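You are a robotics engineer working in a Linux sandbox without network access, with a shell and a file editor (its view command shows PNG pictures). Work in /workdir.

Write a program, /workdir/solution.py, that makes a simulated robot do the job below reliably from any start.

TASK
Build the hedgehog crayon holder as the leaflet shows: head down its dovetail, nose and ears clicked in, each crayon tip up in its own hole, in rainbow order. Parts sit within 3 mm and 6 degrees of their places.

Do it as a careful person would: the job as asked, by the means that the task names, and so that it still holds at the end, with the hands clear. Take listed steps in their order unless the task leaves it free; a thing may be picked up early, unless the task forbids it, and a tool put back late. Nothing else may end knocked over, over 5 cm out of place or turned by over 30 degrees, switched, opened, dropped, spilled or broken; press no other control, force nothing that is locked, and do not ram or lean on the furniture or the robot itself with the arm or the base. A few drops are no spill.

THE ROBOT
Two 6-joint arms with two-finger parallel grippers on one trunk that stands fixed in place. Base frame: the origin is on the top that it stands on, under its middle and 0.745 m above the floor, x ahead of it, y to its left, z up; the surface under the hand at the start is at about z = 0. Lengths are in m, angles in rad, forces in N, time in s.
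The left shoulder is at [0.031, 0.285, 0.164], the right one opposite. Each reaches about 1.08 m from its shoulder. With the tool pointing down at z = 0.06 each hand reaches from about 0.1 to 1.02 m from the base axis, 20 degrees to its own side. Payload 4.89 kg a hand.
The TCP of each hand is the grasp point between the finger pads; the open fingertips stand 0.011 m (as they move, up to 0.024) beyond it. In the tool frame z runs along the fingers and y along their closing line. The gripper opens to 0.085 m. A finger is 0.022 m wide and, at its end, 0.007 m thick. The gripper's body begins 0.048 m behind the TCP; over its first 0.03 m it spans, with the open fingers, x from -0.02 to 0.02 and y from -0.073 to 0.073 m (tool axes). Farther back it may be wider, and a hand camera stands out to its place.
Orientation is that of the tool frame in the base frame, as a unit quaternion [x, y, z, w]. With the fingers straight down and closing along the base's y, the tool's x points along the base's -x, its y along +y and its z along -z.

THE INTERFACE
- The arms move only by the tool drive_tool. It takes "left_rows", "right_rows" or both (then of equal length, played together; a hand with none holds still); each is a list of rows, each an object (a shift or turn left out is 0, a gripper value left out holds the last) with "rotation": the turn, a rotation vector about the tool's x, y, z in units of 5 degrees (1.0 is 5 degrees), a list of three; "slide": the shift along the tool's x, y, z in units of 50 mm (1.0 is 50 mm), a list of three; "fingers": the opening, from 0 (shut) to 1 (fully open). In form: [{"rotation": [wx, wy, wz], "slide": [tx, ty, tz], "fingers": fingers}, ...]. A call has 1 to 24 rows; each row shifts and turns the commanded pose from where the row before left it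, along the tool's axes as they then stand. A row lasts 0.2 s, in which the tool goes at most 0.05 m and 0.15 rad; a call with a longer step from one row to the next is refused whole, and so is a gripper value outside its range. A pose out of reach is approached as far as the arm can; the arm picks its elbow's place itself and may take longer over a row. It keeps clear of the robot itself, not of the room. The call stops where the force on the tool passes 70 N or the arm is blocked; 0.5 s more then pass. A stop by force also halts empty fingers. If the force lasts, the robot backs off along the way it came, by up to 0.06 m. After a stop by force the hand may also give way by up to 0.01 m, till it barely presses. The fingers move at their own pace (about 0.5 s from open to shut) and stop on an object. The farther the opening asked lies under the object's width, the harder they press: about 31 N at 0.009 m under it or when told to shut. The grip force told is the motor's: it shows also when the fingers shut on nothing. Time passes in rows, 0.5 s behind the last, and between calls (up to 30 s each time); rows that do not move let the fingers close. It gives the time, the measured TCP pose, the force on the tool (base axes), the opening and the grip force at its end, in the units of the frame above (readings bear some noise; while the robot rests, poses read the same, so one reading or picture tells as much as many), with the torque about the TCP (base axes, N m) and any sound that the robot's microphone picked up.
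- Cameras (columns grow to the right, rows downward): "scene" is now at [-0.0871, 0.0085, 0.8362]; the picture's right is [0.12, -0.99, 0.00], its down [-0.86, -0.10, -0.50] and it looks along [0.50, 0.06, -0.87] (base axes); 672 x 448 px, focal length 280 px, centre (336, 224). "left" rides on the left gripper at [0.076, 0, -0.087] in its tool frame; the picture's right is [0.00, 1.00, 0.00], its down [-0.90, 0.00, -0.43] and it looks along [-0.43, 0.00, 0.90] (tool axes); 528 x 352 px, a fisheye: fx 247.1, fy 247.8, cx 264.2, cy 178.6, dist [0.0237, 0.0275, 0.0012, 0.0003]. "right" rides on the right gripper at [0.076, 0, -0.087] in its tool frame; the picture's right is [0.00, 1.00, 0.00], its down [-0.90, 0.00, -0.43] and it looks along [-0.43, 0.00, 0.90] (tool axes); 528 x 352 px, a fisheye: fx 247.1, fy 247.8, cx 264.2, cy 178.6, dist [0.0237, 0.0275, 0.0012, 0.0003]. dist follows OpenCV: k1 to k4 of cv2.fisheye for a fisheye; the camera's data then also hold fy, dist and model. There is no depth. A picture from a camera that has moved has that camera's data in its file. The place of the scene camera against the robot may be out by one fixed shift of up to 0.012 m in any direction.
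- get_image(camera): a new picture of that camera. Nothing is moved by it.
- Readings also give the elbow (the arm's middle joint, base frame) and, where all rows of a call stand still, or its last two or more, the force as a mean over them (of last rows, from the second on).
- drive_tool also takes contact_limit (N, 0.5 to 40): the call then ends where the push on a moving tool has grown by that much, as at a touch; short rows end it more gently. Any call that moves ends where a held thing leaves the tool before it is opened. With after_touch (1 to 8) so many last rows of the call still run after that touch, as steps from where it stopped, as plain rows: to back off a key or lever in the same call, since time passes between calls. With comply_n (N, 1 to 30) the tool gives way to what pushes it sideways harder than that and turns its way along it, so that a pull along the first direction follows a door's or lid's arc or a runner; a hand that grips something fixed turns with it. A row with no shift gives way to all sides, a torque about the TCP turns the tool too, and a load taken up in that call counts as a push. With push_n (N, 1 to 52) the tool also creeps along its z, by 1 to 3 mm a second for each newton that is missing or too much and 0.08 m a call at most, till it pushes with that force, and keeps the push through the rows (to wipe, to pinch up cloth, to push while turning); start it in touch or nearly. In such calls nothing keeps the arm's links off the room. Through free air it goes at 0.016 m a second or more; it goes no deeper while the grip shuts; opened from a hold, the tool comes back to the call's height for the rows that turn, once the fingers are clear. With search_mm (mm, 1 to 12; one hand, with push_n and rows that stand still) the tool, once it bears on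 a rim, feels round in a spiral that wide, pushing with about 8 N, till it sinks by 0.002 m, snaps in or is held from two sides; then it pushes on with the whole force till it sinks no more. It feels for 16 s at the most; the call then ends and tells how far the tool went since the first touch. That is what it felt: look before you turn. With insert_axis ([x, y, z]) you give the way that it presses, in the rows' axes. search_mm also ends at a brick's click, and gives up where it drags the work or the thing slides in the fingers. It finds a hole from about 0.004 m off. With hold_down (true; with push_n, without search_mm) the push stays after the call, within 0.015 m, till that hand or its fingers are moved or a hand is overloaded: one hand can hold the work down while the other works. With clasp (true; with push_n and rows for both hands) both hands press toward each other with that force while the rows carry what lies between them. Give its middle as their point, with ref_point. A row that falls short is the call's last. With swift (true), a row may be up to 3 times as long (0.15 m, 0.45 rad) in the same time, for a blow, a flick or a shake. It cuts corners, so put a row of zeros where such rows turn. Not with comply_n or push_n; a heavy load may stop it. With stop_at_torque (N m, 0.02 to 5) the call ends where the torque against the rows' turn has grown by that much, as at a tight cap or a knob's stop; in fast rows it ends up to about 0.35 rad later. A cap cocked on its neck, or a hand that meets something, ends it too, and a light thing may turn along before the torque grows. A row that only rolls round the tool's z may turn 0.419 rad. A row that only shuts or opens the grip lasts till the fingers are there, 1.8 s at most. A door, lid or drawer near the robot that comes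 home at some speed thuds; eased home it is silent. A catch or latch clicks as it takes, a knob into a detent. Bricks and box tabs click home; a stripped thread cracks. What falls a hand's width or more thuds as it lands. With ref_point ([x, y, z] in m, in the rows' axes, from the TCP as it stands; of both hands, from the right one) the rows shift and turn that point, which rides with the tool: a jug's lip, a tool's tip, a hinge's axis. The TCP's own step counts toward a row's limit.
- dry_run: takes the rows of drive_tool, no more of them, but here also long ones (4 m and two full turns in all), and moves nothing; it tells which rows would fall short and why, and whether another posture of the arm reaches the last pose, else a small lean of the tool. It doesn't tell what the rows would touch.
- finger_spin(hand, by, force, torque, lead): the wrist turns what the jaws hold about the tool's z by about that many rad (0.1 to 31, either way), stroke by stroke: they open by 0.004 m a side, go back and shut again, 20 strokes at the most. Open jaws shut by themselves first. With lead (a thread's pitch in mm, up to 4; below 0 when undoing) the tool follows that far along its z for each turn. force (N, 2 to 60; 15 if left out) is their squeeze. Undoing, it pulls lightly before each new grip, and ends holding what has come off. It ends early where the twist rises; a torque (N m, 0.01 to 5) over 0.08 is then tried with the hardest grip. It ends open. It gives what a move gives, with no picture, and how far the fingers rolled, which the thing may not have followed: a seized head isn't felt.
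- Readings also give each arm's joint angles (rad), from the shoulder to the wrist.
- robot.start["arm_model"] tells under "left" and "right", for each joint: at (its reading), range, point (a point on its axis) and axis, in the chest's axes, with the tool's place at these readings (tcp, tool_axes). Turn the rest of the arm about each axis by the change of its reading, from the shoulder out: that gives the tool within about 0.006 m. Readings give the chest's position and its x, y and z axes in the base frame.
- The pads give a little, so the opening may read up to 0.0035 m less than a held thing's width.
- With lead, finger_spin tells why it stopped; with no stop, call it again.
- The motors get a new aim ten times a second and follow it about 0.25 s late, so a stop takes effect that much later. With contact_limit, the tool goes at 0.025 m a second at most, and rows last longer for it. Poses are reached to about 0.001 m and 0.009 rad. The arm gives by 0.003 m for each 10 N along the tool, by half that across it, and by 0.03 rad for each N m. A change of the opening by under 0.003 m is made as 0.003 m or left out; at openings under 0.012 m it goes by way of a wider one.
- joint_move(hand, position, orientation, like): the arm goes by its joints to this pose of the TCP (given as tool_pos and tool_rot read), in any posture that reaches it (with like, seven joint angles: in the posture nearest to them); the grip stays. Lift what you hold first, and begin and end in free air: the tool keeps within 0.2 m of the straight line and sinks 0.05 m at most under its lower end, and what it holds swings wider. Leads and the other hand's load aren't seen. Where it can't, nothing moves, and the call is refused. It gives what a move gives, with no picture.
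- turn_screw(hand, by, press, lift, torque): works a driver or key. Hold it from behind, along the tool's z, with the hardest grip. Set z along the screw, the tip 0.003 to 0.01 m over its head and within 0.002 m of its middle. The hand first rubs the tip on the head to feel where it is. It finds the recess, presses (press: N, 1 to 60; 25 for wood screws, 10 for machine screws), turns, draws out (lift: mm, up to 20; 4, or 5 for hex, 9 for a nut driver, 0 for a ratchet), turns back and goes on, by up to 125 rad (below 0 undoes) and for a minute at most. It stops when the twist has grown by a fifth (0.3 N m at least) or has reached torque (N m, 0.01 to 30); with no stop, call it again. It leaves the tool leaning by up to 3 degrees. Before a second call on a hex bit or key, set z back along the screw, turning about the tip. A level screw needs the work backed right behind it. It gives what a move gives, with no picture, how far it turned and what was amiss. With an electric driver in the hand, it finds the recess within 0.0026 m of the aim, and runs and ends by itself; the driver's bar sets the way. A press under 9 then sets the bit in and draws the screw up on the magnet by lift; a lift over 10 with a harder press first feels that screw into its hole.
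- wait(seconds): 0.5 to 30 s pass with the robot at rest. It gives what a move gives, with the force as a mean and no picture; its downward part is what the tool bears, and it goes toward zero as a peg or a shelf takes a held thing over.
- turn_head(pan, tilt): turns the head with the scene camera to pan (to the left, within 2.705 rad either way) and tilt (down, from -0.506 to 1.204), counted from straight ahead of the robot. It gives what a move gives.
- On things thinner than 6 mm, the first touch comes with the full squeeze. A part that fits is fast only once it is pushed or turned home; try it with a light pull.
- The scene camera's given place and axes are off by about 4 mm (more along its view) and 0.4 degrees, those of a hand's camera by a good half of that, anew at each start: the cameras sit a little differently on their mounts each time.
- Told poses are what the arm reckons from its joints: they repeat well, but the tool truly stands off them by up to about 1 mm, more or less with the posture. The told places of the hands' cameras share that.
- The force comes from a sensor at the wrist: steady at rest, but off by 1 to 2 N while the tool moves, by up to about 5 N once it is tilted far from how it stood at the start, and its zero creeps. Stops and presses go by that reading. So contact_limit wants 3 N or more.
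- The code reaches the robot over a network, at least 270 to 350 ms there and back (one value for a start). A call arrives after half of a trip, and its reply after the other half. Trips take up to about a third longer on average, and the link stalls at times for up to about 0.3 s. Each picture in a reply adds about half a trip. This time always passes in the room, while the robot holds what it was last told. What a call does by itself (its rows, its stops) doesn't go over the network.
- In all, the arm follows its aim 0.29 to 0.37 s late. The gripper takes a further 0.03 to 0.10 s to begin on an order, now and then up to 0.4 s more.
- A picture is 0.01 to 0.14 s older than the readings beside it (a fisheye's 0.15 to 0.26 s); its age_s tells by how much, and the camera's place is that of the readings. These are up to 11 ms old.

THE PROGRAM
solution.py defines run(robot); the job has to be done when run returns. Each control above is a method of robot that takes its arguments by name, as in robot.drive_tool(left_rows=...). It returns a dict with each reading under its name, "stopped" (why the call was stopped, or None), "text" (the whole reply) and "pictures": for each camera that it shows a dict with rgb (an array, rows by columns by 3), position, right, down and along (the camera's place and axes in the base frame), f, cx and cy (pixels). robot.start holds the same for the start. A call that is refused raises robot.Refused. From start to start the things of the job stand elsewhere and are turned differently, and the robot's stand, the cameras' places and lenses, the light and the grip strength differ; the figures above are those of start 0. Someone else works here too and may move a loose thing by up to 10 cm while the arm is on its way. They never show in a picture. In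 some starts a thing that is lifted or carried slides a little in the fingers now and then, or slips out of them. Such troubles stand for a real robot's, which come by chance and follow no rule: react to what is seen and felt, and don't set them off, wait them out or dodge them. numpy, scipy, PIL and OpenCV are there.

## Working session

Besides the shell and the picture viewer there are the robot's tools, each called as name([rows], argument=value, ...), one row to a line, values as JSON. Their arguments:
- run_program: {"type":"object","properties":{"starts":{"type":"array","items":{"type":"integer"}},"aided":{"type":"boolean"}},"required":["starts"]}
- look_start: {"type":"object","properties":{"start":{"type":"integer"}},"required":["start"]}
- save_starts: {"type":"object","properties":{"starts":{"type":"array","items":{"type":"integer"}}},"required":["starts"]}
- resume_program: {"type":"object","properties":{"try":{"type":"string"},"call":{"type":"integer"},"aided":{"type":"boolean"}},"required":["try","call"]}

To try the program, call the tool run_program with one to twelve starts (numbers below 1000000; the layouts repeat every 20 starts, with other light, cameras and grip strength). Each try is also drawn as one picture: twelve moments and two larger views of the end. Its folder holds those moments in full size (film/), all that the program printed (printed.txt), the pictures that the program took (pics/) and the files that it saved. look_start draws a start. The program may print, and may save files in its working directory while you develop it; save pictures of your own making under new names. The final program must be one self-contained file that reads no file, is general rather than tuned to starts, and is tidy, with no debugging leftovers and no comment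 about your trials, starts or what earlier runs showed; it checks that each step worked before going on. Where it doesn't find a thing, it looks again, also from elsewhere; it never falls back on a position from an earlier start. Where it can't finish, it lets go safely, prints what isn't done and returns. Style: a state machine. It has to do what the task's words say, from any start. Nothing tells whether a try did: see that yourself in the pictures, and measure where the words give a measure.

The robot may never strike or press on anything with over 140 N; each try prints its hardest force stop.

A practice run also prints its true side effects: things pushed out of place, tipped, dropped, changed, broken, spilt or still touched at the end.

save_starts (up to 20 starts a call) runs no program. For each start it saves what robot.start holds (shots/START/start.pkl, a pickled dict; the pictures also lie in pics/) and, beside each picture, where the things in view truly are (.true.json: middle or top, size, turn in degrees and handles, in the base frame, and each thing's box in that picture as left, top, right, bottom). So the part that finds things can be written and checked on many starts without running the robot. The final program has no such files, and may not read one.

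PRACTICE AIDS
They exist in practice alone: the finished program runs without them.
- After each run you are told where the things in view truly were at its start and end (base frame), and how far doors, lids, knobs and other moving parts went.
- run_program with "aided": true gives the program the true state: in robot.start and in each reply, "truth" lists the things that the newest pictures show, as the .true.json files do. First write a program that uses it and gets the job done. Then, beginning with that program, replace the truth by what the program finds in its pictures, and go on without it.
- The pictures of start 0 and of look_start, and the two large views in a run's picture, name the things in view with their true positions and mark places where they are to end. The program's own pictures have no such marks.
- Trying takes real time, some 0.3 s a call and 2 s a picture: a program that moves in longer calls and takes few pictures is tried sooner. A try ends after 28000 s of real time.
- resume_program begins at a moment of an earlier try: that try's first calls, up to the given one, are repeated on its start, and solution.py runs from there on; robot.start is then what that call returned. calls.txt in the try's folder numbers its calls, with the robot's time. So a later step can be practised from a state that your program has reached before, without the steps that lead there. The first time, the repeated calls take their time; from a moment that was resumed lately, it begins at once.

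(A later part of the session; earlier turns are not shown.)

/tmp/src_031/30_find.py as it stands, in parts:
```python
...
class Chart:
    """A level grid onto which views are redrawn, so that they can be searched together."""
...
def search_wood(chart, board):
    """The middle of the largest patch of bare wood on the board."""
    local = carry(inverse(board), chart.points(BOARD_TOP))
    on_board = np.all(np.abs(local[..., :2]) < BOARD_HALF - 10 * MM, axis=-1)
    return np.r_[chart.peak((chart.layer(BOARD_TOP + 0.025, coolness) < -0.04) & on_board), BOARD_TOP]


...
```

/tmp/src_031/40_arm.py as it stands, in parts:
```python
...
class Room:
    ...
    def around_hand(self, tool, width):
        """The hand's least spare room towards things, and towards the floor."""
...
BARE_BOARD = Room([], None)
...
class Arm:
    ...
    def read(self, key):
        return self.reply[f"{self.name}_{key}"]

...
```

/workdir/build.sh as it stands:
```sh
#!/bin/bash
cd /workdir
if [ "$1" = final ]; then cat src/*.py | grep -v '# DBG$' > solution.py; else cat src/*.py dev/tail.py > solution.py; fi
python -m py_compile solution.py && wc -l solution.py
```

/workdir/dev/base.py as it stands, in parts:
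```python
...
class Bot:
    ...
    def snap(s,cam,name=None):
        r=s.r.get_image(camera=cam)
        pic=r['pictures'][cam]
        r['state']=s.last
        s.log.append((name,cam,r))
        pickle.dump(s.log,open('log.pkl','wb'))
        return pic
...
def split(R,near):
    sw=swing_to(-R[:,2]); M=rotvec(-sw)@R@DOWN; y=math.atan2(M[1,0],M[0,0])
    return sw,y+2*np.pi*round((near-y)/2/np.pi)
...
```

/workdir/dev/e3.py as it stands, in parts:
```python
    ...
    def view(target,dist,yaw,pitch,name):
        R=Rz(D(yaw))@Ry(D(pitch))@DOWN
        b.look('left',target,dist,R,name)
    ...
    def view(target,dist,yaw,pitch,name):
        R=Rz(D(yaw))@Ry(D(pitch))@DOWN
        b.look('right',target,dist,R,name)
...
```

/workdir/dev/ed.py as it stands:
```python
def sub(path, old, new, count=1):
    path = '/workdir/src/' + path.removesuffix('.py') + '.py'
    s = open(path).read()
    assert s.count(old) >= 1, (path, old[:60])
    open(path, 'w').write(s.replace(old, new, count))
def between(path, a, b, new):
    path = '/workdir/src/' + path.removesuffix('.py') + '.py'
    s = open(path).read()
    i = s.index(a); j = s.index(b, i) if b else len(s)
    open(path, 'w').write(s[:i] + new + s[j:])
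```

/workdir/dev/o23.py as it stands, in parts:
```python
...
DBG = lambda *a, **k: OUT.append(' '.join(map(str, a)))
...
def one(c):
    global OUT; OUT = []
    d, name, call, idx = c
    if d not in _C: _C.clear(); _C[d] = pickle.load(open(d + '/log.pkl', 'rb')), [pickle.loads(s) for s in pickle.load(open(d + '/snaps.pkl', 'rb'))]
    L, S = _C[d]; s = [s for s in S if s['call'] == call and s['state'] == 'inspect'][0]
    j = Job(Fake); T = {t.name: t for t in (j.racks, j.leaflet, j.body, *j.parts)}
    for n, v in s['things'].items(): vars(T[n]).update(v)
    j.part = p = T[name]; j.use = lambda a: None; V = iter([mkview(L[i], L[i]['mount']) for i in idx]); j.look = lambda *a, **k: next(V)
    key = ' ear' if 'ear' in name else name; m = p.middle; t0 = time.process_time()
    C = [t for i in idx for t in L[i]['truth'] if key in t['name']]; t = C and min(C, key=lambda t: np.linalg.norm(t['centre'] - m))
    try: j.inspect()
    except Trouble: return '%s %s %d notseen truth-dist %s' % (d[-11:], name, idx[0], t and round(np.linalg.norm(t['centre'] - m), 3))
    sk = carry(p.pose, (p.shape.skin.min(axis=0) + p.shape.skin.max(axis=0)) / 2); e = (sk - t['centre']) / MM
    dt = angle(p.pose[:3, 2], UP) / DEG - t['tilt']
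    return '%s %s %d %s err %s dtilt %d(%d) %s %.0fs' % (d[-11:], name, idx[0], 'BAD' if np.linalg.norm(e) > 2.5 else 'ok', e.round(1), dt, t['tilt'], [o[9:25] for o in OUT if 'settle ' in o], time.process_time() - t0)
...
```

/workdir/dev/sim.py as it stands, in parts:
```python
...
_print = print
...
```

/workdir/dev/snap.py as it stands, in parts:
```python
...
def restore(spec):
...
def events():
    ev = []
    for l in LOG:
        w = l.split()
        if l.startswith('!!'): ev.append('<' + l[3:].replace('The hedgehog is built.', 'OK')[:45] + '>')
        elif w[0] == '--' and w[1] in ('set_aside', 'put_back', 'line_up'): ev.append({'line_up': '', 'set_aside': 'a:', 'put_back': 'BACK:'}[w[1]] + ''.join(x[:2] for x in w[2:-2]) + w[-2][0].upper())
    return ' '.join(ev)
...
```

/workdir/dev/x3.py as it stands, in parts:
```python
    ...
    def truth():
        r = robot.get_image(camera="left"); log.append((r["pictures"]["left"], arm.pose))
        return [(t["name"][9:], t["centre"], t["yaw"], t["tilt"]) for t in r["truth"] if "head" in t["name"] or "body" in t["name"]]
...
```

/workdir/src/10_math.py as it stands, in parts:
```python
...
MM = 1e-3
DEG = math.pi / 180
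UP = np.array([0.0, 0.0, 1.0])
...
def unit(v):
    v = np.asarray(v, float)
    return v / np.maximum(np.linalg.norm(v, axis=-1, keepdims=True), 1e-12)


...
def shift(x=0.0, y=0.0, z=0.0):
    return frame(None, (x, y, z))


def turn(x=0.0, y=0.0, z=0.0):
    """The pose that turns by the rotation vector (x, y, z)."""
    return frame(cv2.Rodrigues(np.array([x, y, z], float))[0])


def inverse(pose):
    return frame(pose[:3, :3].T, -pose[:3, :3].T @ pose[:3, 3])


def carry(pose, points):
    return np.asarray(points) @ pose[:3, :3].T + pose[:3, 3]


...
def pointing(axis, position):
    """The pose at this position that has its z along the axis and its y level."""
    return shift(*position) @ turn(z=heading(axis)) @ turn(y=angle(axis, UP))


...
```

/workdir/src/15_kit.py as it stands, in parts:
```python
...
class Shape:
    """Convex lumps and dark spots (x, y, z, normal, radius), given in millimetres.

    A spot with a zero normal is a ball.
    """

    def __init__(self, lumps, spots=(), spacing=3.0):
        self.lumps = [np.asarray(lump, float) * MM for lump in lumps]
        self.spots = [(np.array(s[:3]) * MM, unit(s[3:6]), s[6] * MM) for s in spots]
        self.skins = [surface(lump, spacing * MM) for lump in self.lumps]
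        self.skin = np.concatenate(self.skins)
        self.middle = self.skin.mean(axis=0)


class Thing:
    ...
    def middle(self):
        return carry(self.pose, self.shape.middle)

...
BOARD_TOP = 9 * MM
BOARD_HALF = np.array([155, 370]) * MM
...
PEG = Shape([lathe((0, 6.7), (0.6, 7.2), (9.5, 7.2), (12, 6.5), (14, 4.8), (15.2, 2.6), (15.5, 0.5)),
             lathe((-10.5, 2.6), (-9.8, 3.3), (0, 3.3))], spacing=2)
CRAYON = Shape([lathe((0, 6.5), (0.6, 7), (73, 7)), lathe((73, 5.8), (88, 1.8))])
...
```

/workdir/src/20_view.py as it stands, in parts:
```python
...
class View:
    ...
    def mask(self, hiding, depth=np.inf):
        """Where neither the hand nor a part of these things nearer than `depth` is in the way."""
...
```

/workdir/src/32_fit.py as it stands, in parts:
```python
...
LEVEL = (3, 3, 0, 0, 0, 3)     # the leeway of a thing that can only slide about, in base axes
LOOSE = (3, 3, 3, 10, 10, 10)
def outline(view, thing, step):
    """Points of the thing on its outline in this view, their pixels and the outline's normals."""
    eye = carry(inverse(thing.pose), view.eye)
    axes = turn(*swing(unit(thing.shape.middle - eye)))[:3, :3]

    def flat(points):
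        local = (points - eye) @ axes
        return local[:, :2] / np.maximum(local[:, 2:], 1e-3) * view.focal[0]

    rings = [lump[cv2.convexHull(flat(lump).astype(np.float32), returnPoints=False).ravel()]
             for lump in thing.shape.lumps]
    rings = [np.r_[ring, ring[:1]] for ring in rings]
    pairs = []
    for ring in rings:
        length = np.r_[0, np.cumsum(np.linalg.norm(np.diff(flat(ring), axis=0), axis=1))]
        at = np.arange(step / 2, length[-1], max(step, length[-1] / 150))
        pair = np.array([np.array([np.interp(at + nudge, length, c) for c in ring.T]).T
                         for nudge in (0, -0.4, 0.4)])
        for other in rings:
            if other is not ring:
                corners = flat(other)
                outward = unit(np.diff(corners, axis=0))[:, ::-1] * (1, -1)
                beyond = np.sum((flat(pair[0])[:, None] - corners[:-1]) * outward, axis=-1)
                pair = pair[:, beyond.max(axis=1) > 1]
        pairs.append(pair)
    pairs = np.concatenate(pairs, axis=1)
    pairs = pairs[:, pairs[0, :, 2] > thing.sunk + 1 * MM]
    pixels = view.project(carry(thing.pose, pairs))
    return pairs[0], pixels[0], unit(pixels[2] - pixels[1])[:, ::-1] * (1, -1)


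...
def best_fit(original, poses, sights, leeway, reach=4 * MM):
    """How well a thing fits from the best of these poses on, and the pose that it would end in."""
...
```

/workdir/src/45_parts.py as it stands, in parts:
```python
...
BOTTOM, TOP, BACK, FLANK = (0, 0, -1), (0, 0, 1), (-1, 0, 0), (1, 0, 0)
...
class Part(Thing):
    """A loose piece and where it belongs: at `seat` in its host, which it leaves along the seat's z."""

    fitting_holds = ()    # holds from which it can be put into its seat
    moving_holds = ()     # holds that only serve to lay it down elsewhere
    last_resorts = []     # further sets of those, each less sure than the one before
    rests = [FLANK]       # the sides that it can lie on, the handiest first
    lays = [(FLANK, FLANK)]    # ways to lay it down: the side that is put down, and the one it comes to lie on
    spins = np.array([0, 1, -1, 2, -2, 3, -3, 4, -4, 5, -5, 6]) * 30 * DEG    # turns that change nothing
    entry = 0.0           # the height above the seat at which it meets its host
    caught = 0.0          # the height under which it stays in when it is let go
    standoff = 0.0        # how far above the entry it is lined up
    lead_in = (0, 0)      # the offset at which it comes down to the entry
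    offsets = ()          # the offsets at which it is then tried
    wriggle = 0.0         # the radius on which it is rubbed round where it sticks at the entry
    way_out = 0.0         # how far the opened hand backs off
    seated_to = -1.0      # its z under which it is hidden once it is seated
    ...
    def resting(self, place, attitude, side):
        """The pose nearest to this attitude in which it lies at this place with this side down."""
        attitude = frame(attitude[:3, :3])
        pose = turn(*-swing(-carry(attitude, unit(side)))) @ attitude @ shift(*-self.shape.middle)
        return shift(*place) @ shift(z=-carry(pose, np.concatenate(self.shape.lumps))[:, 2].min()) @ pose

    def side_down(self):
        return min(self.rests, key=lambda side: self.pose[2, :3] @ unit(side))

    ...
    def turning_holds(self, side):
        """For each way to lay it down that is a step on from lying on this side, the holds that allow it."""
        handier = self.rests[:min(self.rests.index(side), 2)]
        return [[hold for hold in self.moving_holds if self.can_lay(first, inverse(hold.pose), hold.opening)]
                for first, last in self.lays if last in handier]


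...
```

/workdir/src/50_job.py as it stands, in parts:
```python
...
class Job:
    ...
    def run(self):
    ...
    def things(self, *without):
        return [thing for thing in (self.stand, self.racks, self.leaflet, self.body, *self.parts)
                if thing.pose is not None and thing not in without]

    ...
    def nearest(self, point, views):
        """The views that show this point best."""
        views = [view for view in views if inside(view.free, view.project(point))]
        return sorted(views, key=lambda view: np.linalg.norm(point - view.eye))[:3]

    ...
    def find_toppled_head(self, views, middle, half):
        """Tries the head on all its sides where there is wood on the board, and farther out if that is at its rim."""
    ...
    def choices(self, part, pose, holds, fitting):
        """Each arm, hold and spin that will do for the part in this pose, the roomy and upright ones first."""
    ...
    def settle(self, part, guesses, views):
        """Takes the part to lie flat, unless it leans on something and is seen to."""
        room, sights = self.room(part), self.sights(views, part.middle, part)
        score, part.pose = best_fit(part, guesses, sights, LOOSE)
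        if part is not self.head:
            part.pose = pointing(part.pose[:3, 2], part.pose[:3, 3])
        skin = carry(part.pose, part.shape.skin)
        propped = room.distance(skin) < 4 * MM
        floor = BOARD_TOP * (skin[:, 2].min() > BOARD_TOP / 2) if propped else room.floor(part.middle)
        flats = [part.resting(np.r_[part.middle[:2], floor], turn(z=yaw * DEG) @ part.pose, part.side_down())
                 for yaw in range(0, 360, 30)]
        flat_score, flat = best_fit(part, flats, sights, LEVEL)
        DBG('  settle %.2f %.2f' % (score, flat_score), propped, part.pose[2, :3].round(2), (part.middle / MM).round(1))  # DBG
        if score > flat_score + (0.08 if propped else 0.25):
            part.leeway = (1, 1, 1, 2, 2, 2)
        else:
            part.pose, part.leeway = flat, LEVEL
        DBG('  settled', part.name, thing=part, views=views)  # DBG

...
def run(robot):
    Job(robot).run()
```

```bash
cd /workdir; cat > /tmp/e.py <<'EOF'
exec(open('/workdir/dev/ed.py').read())
between('50_job', '    def find_toppled_head', '    def find_pegs', '''    def find_toppled_head(self, views, middle, half):
        """Tries the head on all its sides where there is wood on the board, and farther out if that is at its rim."""
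        head, board = self.head, self.racks.pose
        wood = search_wood(Chart([(view, view.mask(self.things(head))) for view in views], middle, half), board)
        sights = self.sights(self.nearest(wood, views), wood, head)
        local = carry(inverse(board), wood)[:2]
        beyond = 25 * MM * np.sign(local) * (np.abs(local) > BOARD_HALF - 30 * MM)
        starts = [(wood, LEVEL), (carry(board, (*(local + beyond), -BOARD_TOP / 2)), LOOSE)]
        poses = [] if head.pose is None else [head.pose]
        for place, leeway in starts[:2 if beyond.any() else 1]:
            guesses = [head.resting(place, turn(z=yaw * DEG), side)
                       for side in head.rests + head.propped for yaw in range(0, 360, 20)]
            poses.append(best_fit(head, guesses, sights, leeway, 8 * MM)[1])
        score, pose = best_fit(head, poses, sights, LOOSE, 6 * MM)
        head.pose = pose if score > 0.45 else None
        DBG('  toppled', wood.round(3), '%.2f' % score, pose[2, :3].round(2))  # DBG

''')
EOF
python /tmp/e.py; ./build.sh; grep -c . /dev/null; sed -n '/def find_toppled_head/,/def find_pegs/p' src/50_job.py; cat dev/res.py; (python dev/o23.py . 030 031 > /tmp/o23.txt 2>&1; grep -c " ok " /tmp/o23.txt; grep -v " ok " /tmp/o23.txt; grep " head " /tmp/o23.txt | grep " ok ")
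```

```text
1865 solution.py
0
    def find_toppled_head(self, views, middle, half):
        """Tries the head on all its sides where there is wood on the board, and farther out if that is at its rim."""
        head, board = self.head, self.racks.pose
        wood = search_wood(Chart([(view, view.mask(self.things(head))) for view in views], middle, half), board)
        sights = self.sights(self.nearest(wood, views), wood, head)
        local = carry(inverse(board), wood)[:2]
        beyond = 25 * MM * np.sign(local) * (np.abs(local) > BOARD_HALF - 30 * MM)
        starts = [(wood, LEVEL), (carry(board, (*(local + beyond), -BOARD_TOP / 2)), LOOSE)]
        poses = [] if head.pose is None else [head.pose]
        for place, leeway in starts[:2 if beyond.any() else 1]:
            guesses = [head.resting(place, turn(z=yaw * DEG), side)
                       for side in head.rests + head.propped for yaw in range(0, 360, 20)]
            poses.append(best_fit(head, guesses, sights, leeway, 8 * MM)[1])
        score, pose = best_fit(head, poses, sights, LOOSE, 6 * MM)
        head.pose = pose if score > 0.45 else None
        DBG('  toppled', wood.round(3), '%.2f' % score, pose[2, :3].round(2))  # DBG

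    def find_pegs(self, pegs, views, middle, half):
# res.py RUN CALL [state]: build solution.py to resume from that snapshot
import sys, glob, pickle, os
d = glob.glob('/workdir/runs/%s*' % sys.argv[1])[0]
S = [s for s in pickle.load(open(d + '/snaps.pkl', 'rb')) if pickle.loads(s)['call'] == int(sys.argv[2]) and pickle.loads(s)['state'] in (sys.argv[3:] or [pickle.loads(s)['state']])]
os.system('/workdir/build.sh')
m = pickle.load(open('/workdir/shots/%d/start.pkl' % (int(d.split('start')[1]) % 20), 'rb'))['arm_model']
open('/workdir/solution.py', 'a').write('START = %r\n_RESUME = %r\n' % ({'arm_model': m}, S[0]))
print(pickle.loads(S[0])['state'])
Still running in the background as job /tmp/bash_jobs.1000/504bb6336aeb (pid 9746).
```

```bash
cd /workdir; grep -c " ok " /tmp/o23.txt; grep -v " ok " /tmp/o23.txt | cut -c1-130; grep " head " /tmp/o23.txt | grep " ok " | cut -c1-130
```

```text
325
030_start60 nose 36 notseen truth-dist 0.783
030_start60 nose 46 notseen truth-dist 0.785
030_start60 nose 56 notseen truth-dist 0.784
030_start60 nose 130 BAD err [ 0.  -0.1 -2.8] dtilt -25(115) ['0.77 0.71 True ['] 5s
030_start60 orange 354 notseen truth-dist 0.544
030_start60 orange 379 notseen truth-dist 0.543
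030_start60 orange 390 notseen truth-dist 0.556
030_start60 orange 467 notseen truth-dist 1.096
030_start61 left ear 18 BAD err [-4.4 -1.8  6. ] dtilt 90(90) ['0.81 0.74 False '] 4s
030_start61 left ear 56 BAD err [-0.1 -1.4 -2.4] dtilt -43(90) ['0.85 0.59 True ['] 4s
030_start62 right ear 77 BAD err [-0.1  4.5  6. ] dtilt 90(90) ['0.68 0.58 False '] 5s
030_start63 right ear 79 BAD err [0.6 4.1 6. ] dtilt 90(90) ['0.82 0.66 False '] 5s
030_start64 orange 300 notseen truth-dist 0.451
030_start65 head 18 notseen truth-dist 0.084
030_start66 head 29 notseen truth-dist 0.072
030_start67 right ear 71 BAD err [ 3.3 -2.6  6. ] dtilt 90(90) ['0.83 0.75 False '] 4s
030_start67 right ear 82 notseen truth-dist 0.061
030_start67 right ear 92 BAD err [2.  3.9 5. ] dtilt 90(90) ['0.68 0.64 False '] 4s
030_start67 right ear 103 BAD err [2.  4.3 5. ] dtilt 90(90) ['0.75 0.76 False '] 4s
030_start68 right ear 63 BAD err [-4.2  1.4  3.6] dtilt 82(90) ['0.71 0.60 True ['] 4s
030_start69 right ear 160 BAD err [-0.3 -0.8 -3.8] dtilt -31(121) ['0.86 0.68 False '] 4s
030_start69 left ear 171 BAD err [-0.3 -4.6  6. ] dtilt 90(90) ['0.74 0.61 False '] 5s
030_start69 left ear 199 BAD err [-0.7  5.5  5. ] dtilt 90(90) ['0.80 0.70 False '] 5s
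031_start70 left ear 32 BAD err [-0.4  1.5  4.3] dtilt 48(90) ['0.83 0.58 False '] 5s
031_start71 left ear 78 BAD err [1.  5.1 5. ] dtilt 90(90) ['0.84 0.73 False '] 5s
031_start74 nose 44 notseen truth-dist 0.089
031_start77 nose 23 notseen truth-dist 0.062
031_start78 left ear 46 BAD err [0.9 4.9 6. ] dtilt 90(90) ['0.84 0.63 False '] 5s
031_start79 head 36 notseen truth-dist 0.072
030_start60 head 18 ok err [-1.4 -0.1  0. ] dtilt 0(0) ['0.79 0.78 False '] 33s
030_start61 head 39 ok err [-0.1 -0.3  0.2] dtilt 0(90) ['0.73 0.69 False '] 33s
030_start65 head 39 ok err [ 1.1 -0.1 -0.5] dtilt 0(142) ['0.77 0.35 True ['] 68s
030_start65 head 43 ok err [-0.  -0.3 -0.1] dtilt -1(151) ['0.78 0.69 False '] 34s
030_start65 head 47 ok err [-0.3  0.3  0. ] dtilt 0(0) ['0.71 0.70 False '] 38s
030_start69 head 28 ok err [-1.4  0.  -1.1] dtilt 0(58) ['0.77 0.38 True ['] 31s
030_start69 head 39 ok err [-1.3  0.6  0.4] dtilt 0(58) ['0.79 0.30 True ['] 32s
030_start69 head 50 ok err [-1.6 -0.1 -0.6] dtilt 0(58) ['0.73 0.31 True ['] 32s
030_start69 head 76 ok err [-1.4 -0.1 -1.4] dtilt 0(58) ['0.79 0.38 True ['] 32s
030_start69 head 102 ok err [-1.3 -1.  -1.2] dtilt 0(57) ['0.70 0.37 True ['] 32s
030_start69 head 106 ok err [-0.7  1.  -0. ] dtilt 0(0) ['0.69 0.69 False '] 42s
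031_start73 head 42 ok err [1.6 0.1 0.9] dtilt -1(141) ['0.74 0.29 True ['] 67s
031_start73 head 67 ok err [1.7 0.2 1.2] dtilt 0(141) ['0.68 0.32 True ['] 71s
031_start73 head 92 ok err [1.8 0.2 1.2] dtilt 0(141) ['0.69 0.31 True ['] 77s
031_start73 head 117 ok err [1.6 0.4 1.5] dtilt 0(141) ['0.71 0.27 True ['] 70s
031_start73 head 142 ok err [1.5 0.4 1.4] dtilt 0(141) ['0.71 0.27 True ['] 70s
031_start73 head 167 ok err [1.6 0.2 0.9] dtilt 0(141) ['0.74 0.29 True ['] 74s
031_start78 head 28 ok err [-0.4 -0.7  0.3] dtilt 0(60) ['0.75 0.34 True ['] 31s
031_start79 head 28 ok err [ 0.3 -0.1 -1. ] dtilt 0(90) ['0.71 0.68 True ['] 30s
031_start79 head 32 ok err [-0.7 -0.4  0.5] dtilt 0(90) ['0.75 0.67 False '] 33s
```

```bash
cd /workdir; cat > /tmp/e.py <<'EOF'
exec(open('/workdir/dev/ed.py').read())
sub('15_kit', '''    A spot with a zero normal is a ball.
    """

    def __init__(self, lumps, spots=(), spacing=3.0):
''', '''    A spot with a zero normal is a ball. Lumps of a `two_tone` shape stand out against each other.
    """

    def __init__(self, lumps, spots=(), spacing=3.0, two_tone=False):
        self.two_tone = two_tone
''')
sub('15_kit', '(0, 3.3))], spacing=2)', '(0, 3.3))], spacing=2, two_tone=True)')
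sub('32_fit', '''    rings = [lump[cv2.convexHull(flat(lump).astype(np.float32), returnPoints=False).ravel()]
             for lump in thing.shape.lumps]
''', '''    lumps = sorted(thing.shape.lumps, key=lambda lump: np.linalg.norm(lump.mean(axis=0) - eye))
    rings = [lump[cv2.convexHull(flat(lump).astype(np.float32), returnPoints=False).ravel()] for lump in lumps]
''')
sub('32_fit', '''    for ring in rings:
        length''', '''    for index, ring in enumerate(rings):
        length''')
sub('32_fit', '''        for other in rings:
            if other is not ring:
                corners = flat(other)
                outward = unit(np.diff(corners, axis=0))[:, ::-1] * (1, -1)
                beyond = np.sum((flat(pair[0])[:, None] - corners[:-1]) * outward, axis=-1)
                pair = pair[:, beyond.max(axis=1) > 1]
''', '''        for other in rings[:index] + ([] if thing.shape.two_tone else rings[index + 1:]):
            corners = flat(other)
            outward = unit(np.diff(corners, axis=0))[:, ::-1] * (1, -1)
            beyond = np.sum((flat(pair[0])[:, None] - corners[:-1]) * outward, axis=-1)
            pair = pair[:, beyond.max(axis=1) > 1]
''')
EOF
python /tmp/e.py; ./build.sh; timeout 570 python dev/o23.py 'nose|ear' 030 031 > /tmp/o23b.txt 2>&1; wc -l /tmp/o23b.txt; grep -c " ok " /tmp/o23b.txt; grep -v " ok " /tmp/o23b.txt | cut -c1-130; grep "(180)" /tmp/o23b.txt
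```

```text
1865 solution.py
157 /tmp/o23b.txt
148
030_start60 nose 36 notseen truth-dist 0.783
030_start60 nose 46 notseen truth-dist 0.785
030_start60 nose 56 notseen truth-dist 0.784
030_start67 right ear 82 notseen truth-dist 0.061
030_start69 right ear 160 BAD err [-0.4 -0.7 -3.8] dtilt -31(121) ['0.80 0.62 False '] 5s
031_start74 nose 44 notseen truth-dist 0.089
031_start77 nose 23 notseen truth-dist 0.062
031_start77 nose 100 notseen truth-dist 0.003
031_start77 right ear 166 BAD err [ 0.5  0.1 -6.7] dtilt -178(180) ['0.78 0.46 False '] 5s
031_start77 nose 44 ok err [-0.3  0.4  0. ] dtilt 0(180) ['0.78 0.72 True ['] 4s
031_start77 nose 54 ok err [-0.2  0.5  0. ] dtilt 0(180) ['0.74 0.72 True ['] 5s
031_start77 nose 124 ok err [-0.4  0.3  0. ] dtilt 0(180) ['0.82 0.79 True ['] 5s
031_start77 right ear 163 ok err [-0.1  0.6  0. ] dtilt 0(180) ['0.80 0.80 False '] 5s
031_start77 right ear 166 BAD err [ 0.5  0.1 -6.7] dtilt -178(180) ['0.78 0.46 False '] 5s
```

```bash
cd /workdir; cat > /tmp/e.py <<'EOF'
exec(open('/workdir/dev/ed.py').read())
sub('50_job', "        if score > flat_score + (0.08 if propped else 0.25):", "        if propped and score > flat_score + 0.08:")
sub('50_job', '''        flats = [part.resting(np.r_[part.middle[:2], floor], turn(z=yaw * DEG) @ part.pose, part.side_down())
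                 for yaw in range(0, 360, 30)]
''', '''        flats = [part.resting(np.r_[part.middle[:2], floor], turn(z=yaw * DEG) @ part.pose, side)
                 for side in {part.side_down(), *part.rests[:2]} for yaw in range(0, 360, 30)]
''')
EOF
python /tmp/e.py; ./build.sh; sed -i "s/return '%s %s %d notseen truth-dist %s' % (d\[-11:\], name, idx\[0\], t and round(np.linalg.norm(t\['centre'\] - m), 3))/return '%s %s %d notseen truth-dist %s %s' % (d[-11:], name, idx[0], t and round(np.linalg.norm(t['centre'] - m), 3), OUT[:3])/" dev/o23.py; python dev/o23.py 'nose|ear' 031_start77 | cut -c1-230
```

```text
1865 solution.py
031_start77 nose 23 notseen truth-dist 0.062 []
031_start77 nose 33 ok err [ 0.1  0.4 -0.8] dtilt 0(90) ['0.84 0.83 False '] 4s
031_start77 nose 44 ok err [-0.3  0.4  0. ] dtilt 0(180) ['0.78 0.72 True ['] 4s
031_start77 nose 54 ok err [-0.1  0.5  0. ] dtilt 0(180) ['0.74 0.73 True ['] 5s
031_start77 nose 100 notseen truth-dist 0.003 ['  knob [0.51 0.24 0.01] 0.81 red 0.31 [ 0. -0. -1.]']
031_start77 nose 124 ok err [-0.4  0.3  0. ] dtilt 0(180) ['0.82 0.79 True ['] 4s
031_start77 left ear 135 ok err [ 0.1 -0.1  0.2] dtilt 0(90) ['0.89 0.86 False '] 5s
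031_start77 left ear 146 ok err [-0.2  0.1 -0.8] dtilt 0(90) ['0.82 0.83 False '] 5s
031_start77 right ear 152 ok err [-0.3  0.7  0.2] dtilt 0(90) ['0.77 0.72 False '] 5s
031_start77 right ear 163 ok err [-0.1  0.6  0. ] dtilt 0(180) ['0.80 0.81 False '] 5s
031_start77 right ear 166 ok err [0.4 0.1 0. ] dtilt 0(180) ['0.78 0.77 False '] 4s
```

```bash
cd /workdir; cat > dev/o26.py <<'EOF'
exec(open('/workdir/dev/snap.py').read().split("if __name__ == '__main__':")[0])
def case(c):
    global RESUME
    spec, f = c; j, state = restore(spec); j.part.pose = eval(f); j.part.leeway = LEVEL; j.truth[j.part.name] = j.part.pose
    RESUME = lambda j: j.choose; j.TRIES = 6; t = time.process_time(); j.run()
    return '%s cpu %d %s' % (spec, time.process_time() - t, events())
from multiprocessing import Pool
C = [('031_start77:618:choose', 'pointing(-UP, (0.518, 0.121, 0.0155))'), ('031_start77:618:choose', 'pointing(-UP, (0.454, 0.089, 0.0245))'),
     ('031_start77:443:approach', 'pointing(-UP, (0.511, 0.234, 0.0155))'),
     ('031_start73:149:inspect', 'shift(0.508, -0.105, 0.02) @ turn(z=-7*DEG) @ turn(y=39*DEG) @ turn(x=math.pi) @ shift(-0.028, 0, -0.02)'),
     ('031_start79:156:inspect', 'shift(0.464, 0.169, 0.017) @ turn(z=157*DEG) @ turn(y=19*DEG) @ turn(x=math.pi) @ shift(-0.028, 0, -0.02)')]
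with Pool(2) as p:
    for l in p.imap(case, C): _print(l[:330], flush=True)
EOF
timeout 560 python dev/o26.py
```

```text
031_start77:618:choose cpu 21 a:rieaL <right ear: there is no free spot to lay it do> BACK:rieaL a:rieaL <right ear: there is no free spot to lay it do> BACK:rieaL a:rieaL <right ear: there is no free spot to lay it do> BACK:rieaL a:rieaL <right ear: there is no free spot to lay it do> BACK:rieaL a:rieaL <right ear: there is no 
031_start77:618:choose cpu 26 a:rieaL <right ear: there is no free spot to lay it do> BACK:rieaL a:rieaL <right ear: there is no free spot to lay it do> BACK:rieaL a:rieaL <right ear: there is no free spot to lay it do> BACK:rieaL a:rieaL <right ear: there is no free spot to lay it do> BACK:rieaL a:rieaL <right ear: there is no 
031_start77:443:approach cpu 12 a:noL <nose: there is no free spot to lay it down> BACK:noL a:noL <nose: there is no free spot to lay it down> BACK:noL a:noL <nose: there is no free spot to lay it down> BACK:noL a:noL <nose: there is no free spot to lay it down> BACK:noL a:noL <nose: there is no free spot to lay it down> <Not do
031_start73:149:inspect cpu 13 a:heR heL a:noL noL a:leeaL leeaL a:rieaL rieaL piR puR blR teR grR yeR orR reR <OK>
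031_start79:156:inspect cpu 10 a:heL a:heL a:heL heL a:noL noL a:leeaL leeaL <right ear: it is not found> <right ear: it is not found> <right ear: it is not found> <right ear: it is not found> <right ear: it is not found> <right ear: it is not found> <Not done: right ear, pink, purple, blue, teal>
```

```bash
cd /workdir; cat > /tmp/t.py <<'EOF'
exec(open('/workdir/dev/snap.py').read().split("if __name__ == '__main__':")[0])
j, state = restore('031_start77:618:choose'); p = j.part; p.pose = pointing(-UP, (0.454, 0.089, 0.0245)); p.leeway = LEVEL; j.truth[p.name] = p.pose
for k, holds in enumerate((*p.turning_holds(p.side_down()), p.moving_holds, *p.last_resorts)):
    ok = list(dict.fromkeys(h for a, h, s in j.choices(p, p.pose, holds, False)))
    _print(k, len(holds), len(ok))
    for h in ok[:60:3]:
        tool = p.resting(BOARD_TOP * UP, np.eye(4), FLANK) @ inverse(inverse(h.pose))
        _print('   ', h.pose[:3, 2].round(2), (h.pose[:3, 3] / MM).round(1), h.opening, 'lay', tool[2, 2].round(2), round(BARE_BOARD.around_hand(tool, 0.021)[1] / MM, 1))
EOF
python /tmp/t.py | head -50
```

```text
0 60 0
1 60 0
2 420 12
    [0.7  0.12 0.71] [-19.3  -3.4 -12.2] 0.02 lay -0.7 -5.3
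    [ 0.7  -0.12  0.71] [-19.3   3.4 -12.2] 0.02 lay -0.7 -5.3
    [0.87 0.   0.5 ] [-21.2   0.   -9.2] 0.02 lay -0.87 1.9
    [0.85 0.15 0.5 ] [-23.3  -4.1  -9.2] 0.02 lay -0.85 1.3
3 108 0
4 240 0
```

```bash
cd /workdir; cat > /tmp/e.py <<'EOF'
exec(open('/workdir/dev/ed.py').read())
sub('45_parts', '''    lays = [(FLANK, FLANK)]    # ways to lay it down: the side that is put down, and the one it comes to lie on
''', '''    # Ways to lay it down: the side that is put down, and the one that it comes to lie on.
    lays = [((1, 0, tilt), FLANK) for tilt in (0, 0.3, -0.3)]
''')
EOF
python /tmp/e.py; ./build.sh; timeout 560 python dev/o26.py | cut -c1-200
```

```text
1866 solution.py
031_start77:618:choose cpu 10 a:rieaL rieaL piR puR blR teR grR yeR orR reR <OK>
031_start77:618:choose cpu 12 a:rieaL rieaL piR puR blR teR grR yeR orR reR <OK>
031_start77:443:approach cpu 15 a:noL noL a:leeaL leeaL a:rieaL rieaL piR puR blR teR grR yeR orR reR <OK>
031_start73:149:inspect cpu 14 a:heR heL a:noL noL a:leeaL leeaL a:rieaL rieaL piR puR blR teR grR yeR orR reR <OK>
031_start79:156:inspect cpu 9 a:heL a:heL a:heL heL a:noL noL a:leeaL leeaL <right ear: it is not found> <right ear: it is not found> <right ear: it is not found> <right ear: it is not found> <right e
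```

```bash
cd /workdir; time python dev/sim.py "range(20)" | sed 's/piR puR blR teR grR yeR orR reR/C/; s/ASIDE:/a:/g' | cut -c1-200; python dev/snap.py 031_start77:1469 | cut -c1-200
```

```text
  0  568  13 heL noL a:leeaL leeaL a:rieaL rieaL C <OK>
  1  571  13 a:leeaL heL noL leeaL a:rieaL rieaL C <OK>
  2  600  13 a:rieaL heL a:noL noL a:leeaL leeaL rieaL C <OK>
  3  646  13 a:rieaR heR a:noL noL leeaL rieaL C <OK>
  4  583  13 a:leeaL heL noL leeaL a:rieaL rieaL C <OK>
  5  581  13 heL a:noL noL leeaL a:rieaL rieaL C <OK>
  6  603  14 a:rieaL heL a:noL noL a:leeaL leeaL rieaL C <OK>
  7  582  13 heL noL a:leeaL leeaL a:rieaL rieaL C <OK>
  8  594  13 heL noL a:leeaR leeaL rieaL C <OK>
  9  529  11 heL noL a:leeaL leeaL rieaL C <OK>
 10  533  12 heL noL a:leeaL leeaL rieaL C <OK>
 11  617  19 a:noL a:rieaL heL noL a:leeaL leeaL rieaL C <OK>
 12  578  14 heL noL a:leeaL leeaL a:rieaL rieaL C <OK>
 13  605  12 heL a:noL noL a:leeaR leeaL rieaL C <OK>
 14  581  11 heR a:noL noL leeaL rieaL C <OK>
 15  571  14 a:rieaL heL noL a:leeaL leeaL rieaL C <OK>
 16  617  14 a:leeaL heL a:noL noL leeaL a:rieaL rieaL C <OK>
 17  558  11 heL noL a:leeaL leeaL rieaL C <OK>
 18  679  16 heL a:noL noL a:leeaR leeaL a:rieaR rieaL C <OK>
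 19  568  23 heL a:noL noL leeaL a:rieaL rieaL C <OK>
031_start77:1469 cpu 19 <green: there is no room to take hold of it> <green: there is no room to take hold of it> <green: there is no room to take hold of it> <green: there is no room to take hold of 
real	2m34.047s
user	4m46.033s
sys	0m3.457s
```

```bash
cd /workdir; ./build.sh; rm -rf /tmp/src_032; cp -r src /tmp/src_032
```

```text
1866 solution.py
```

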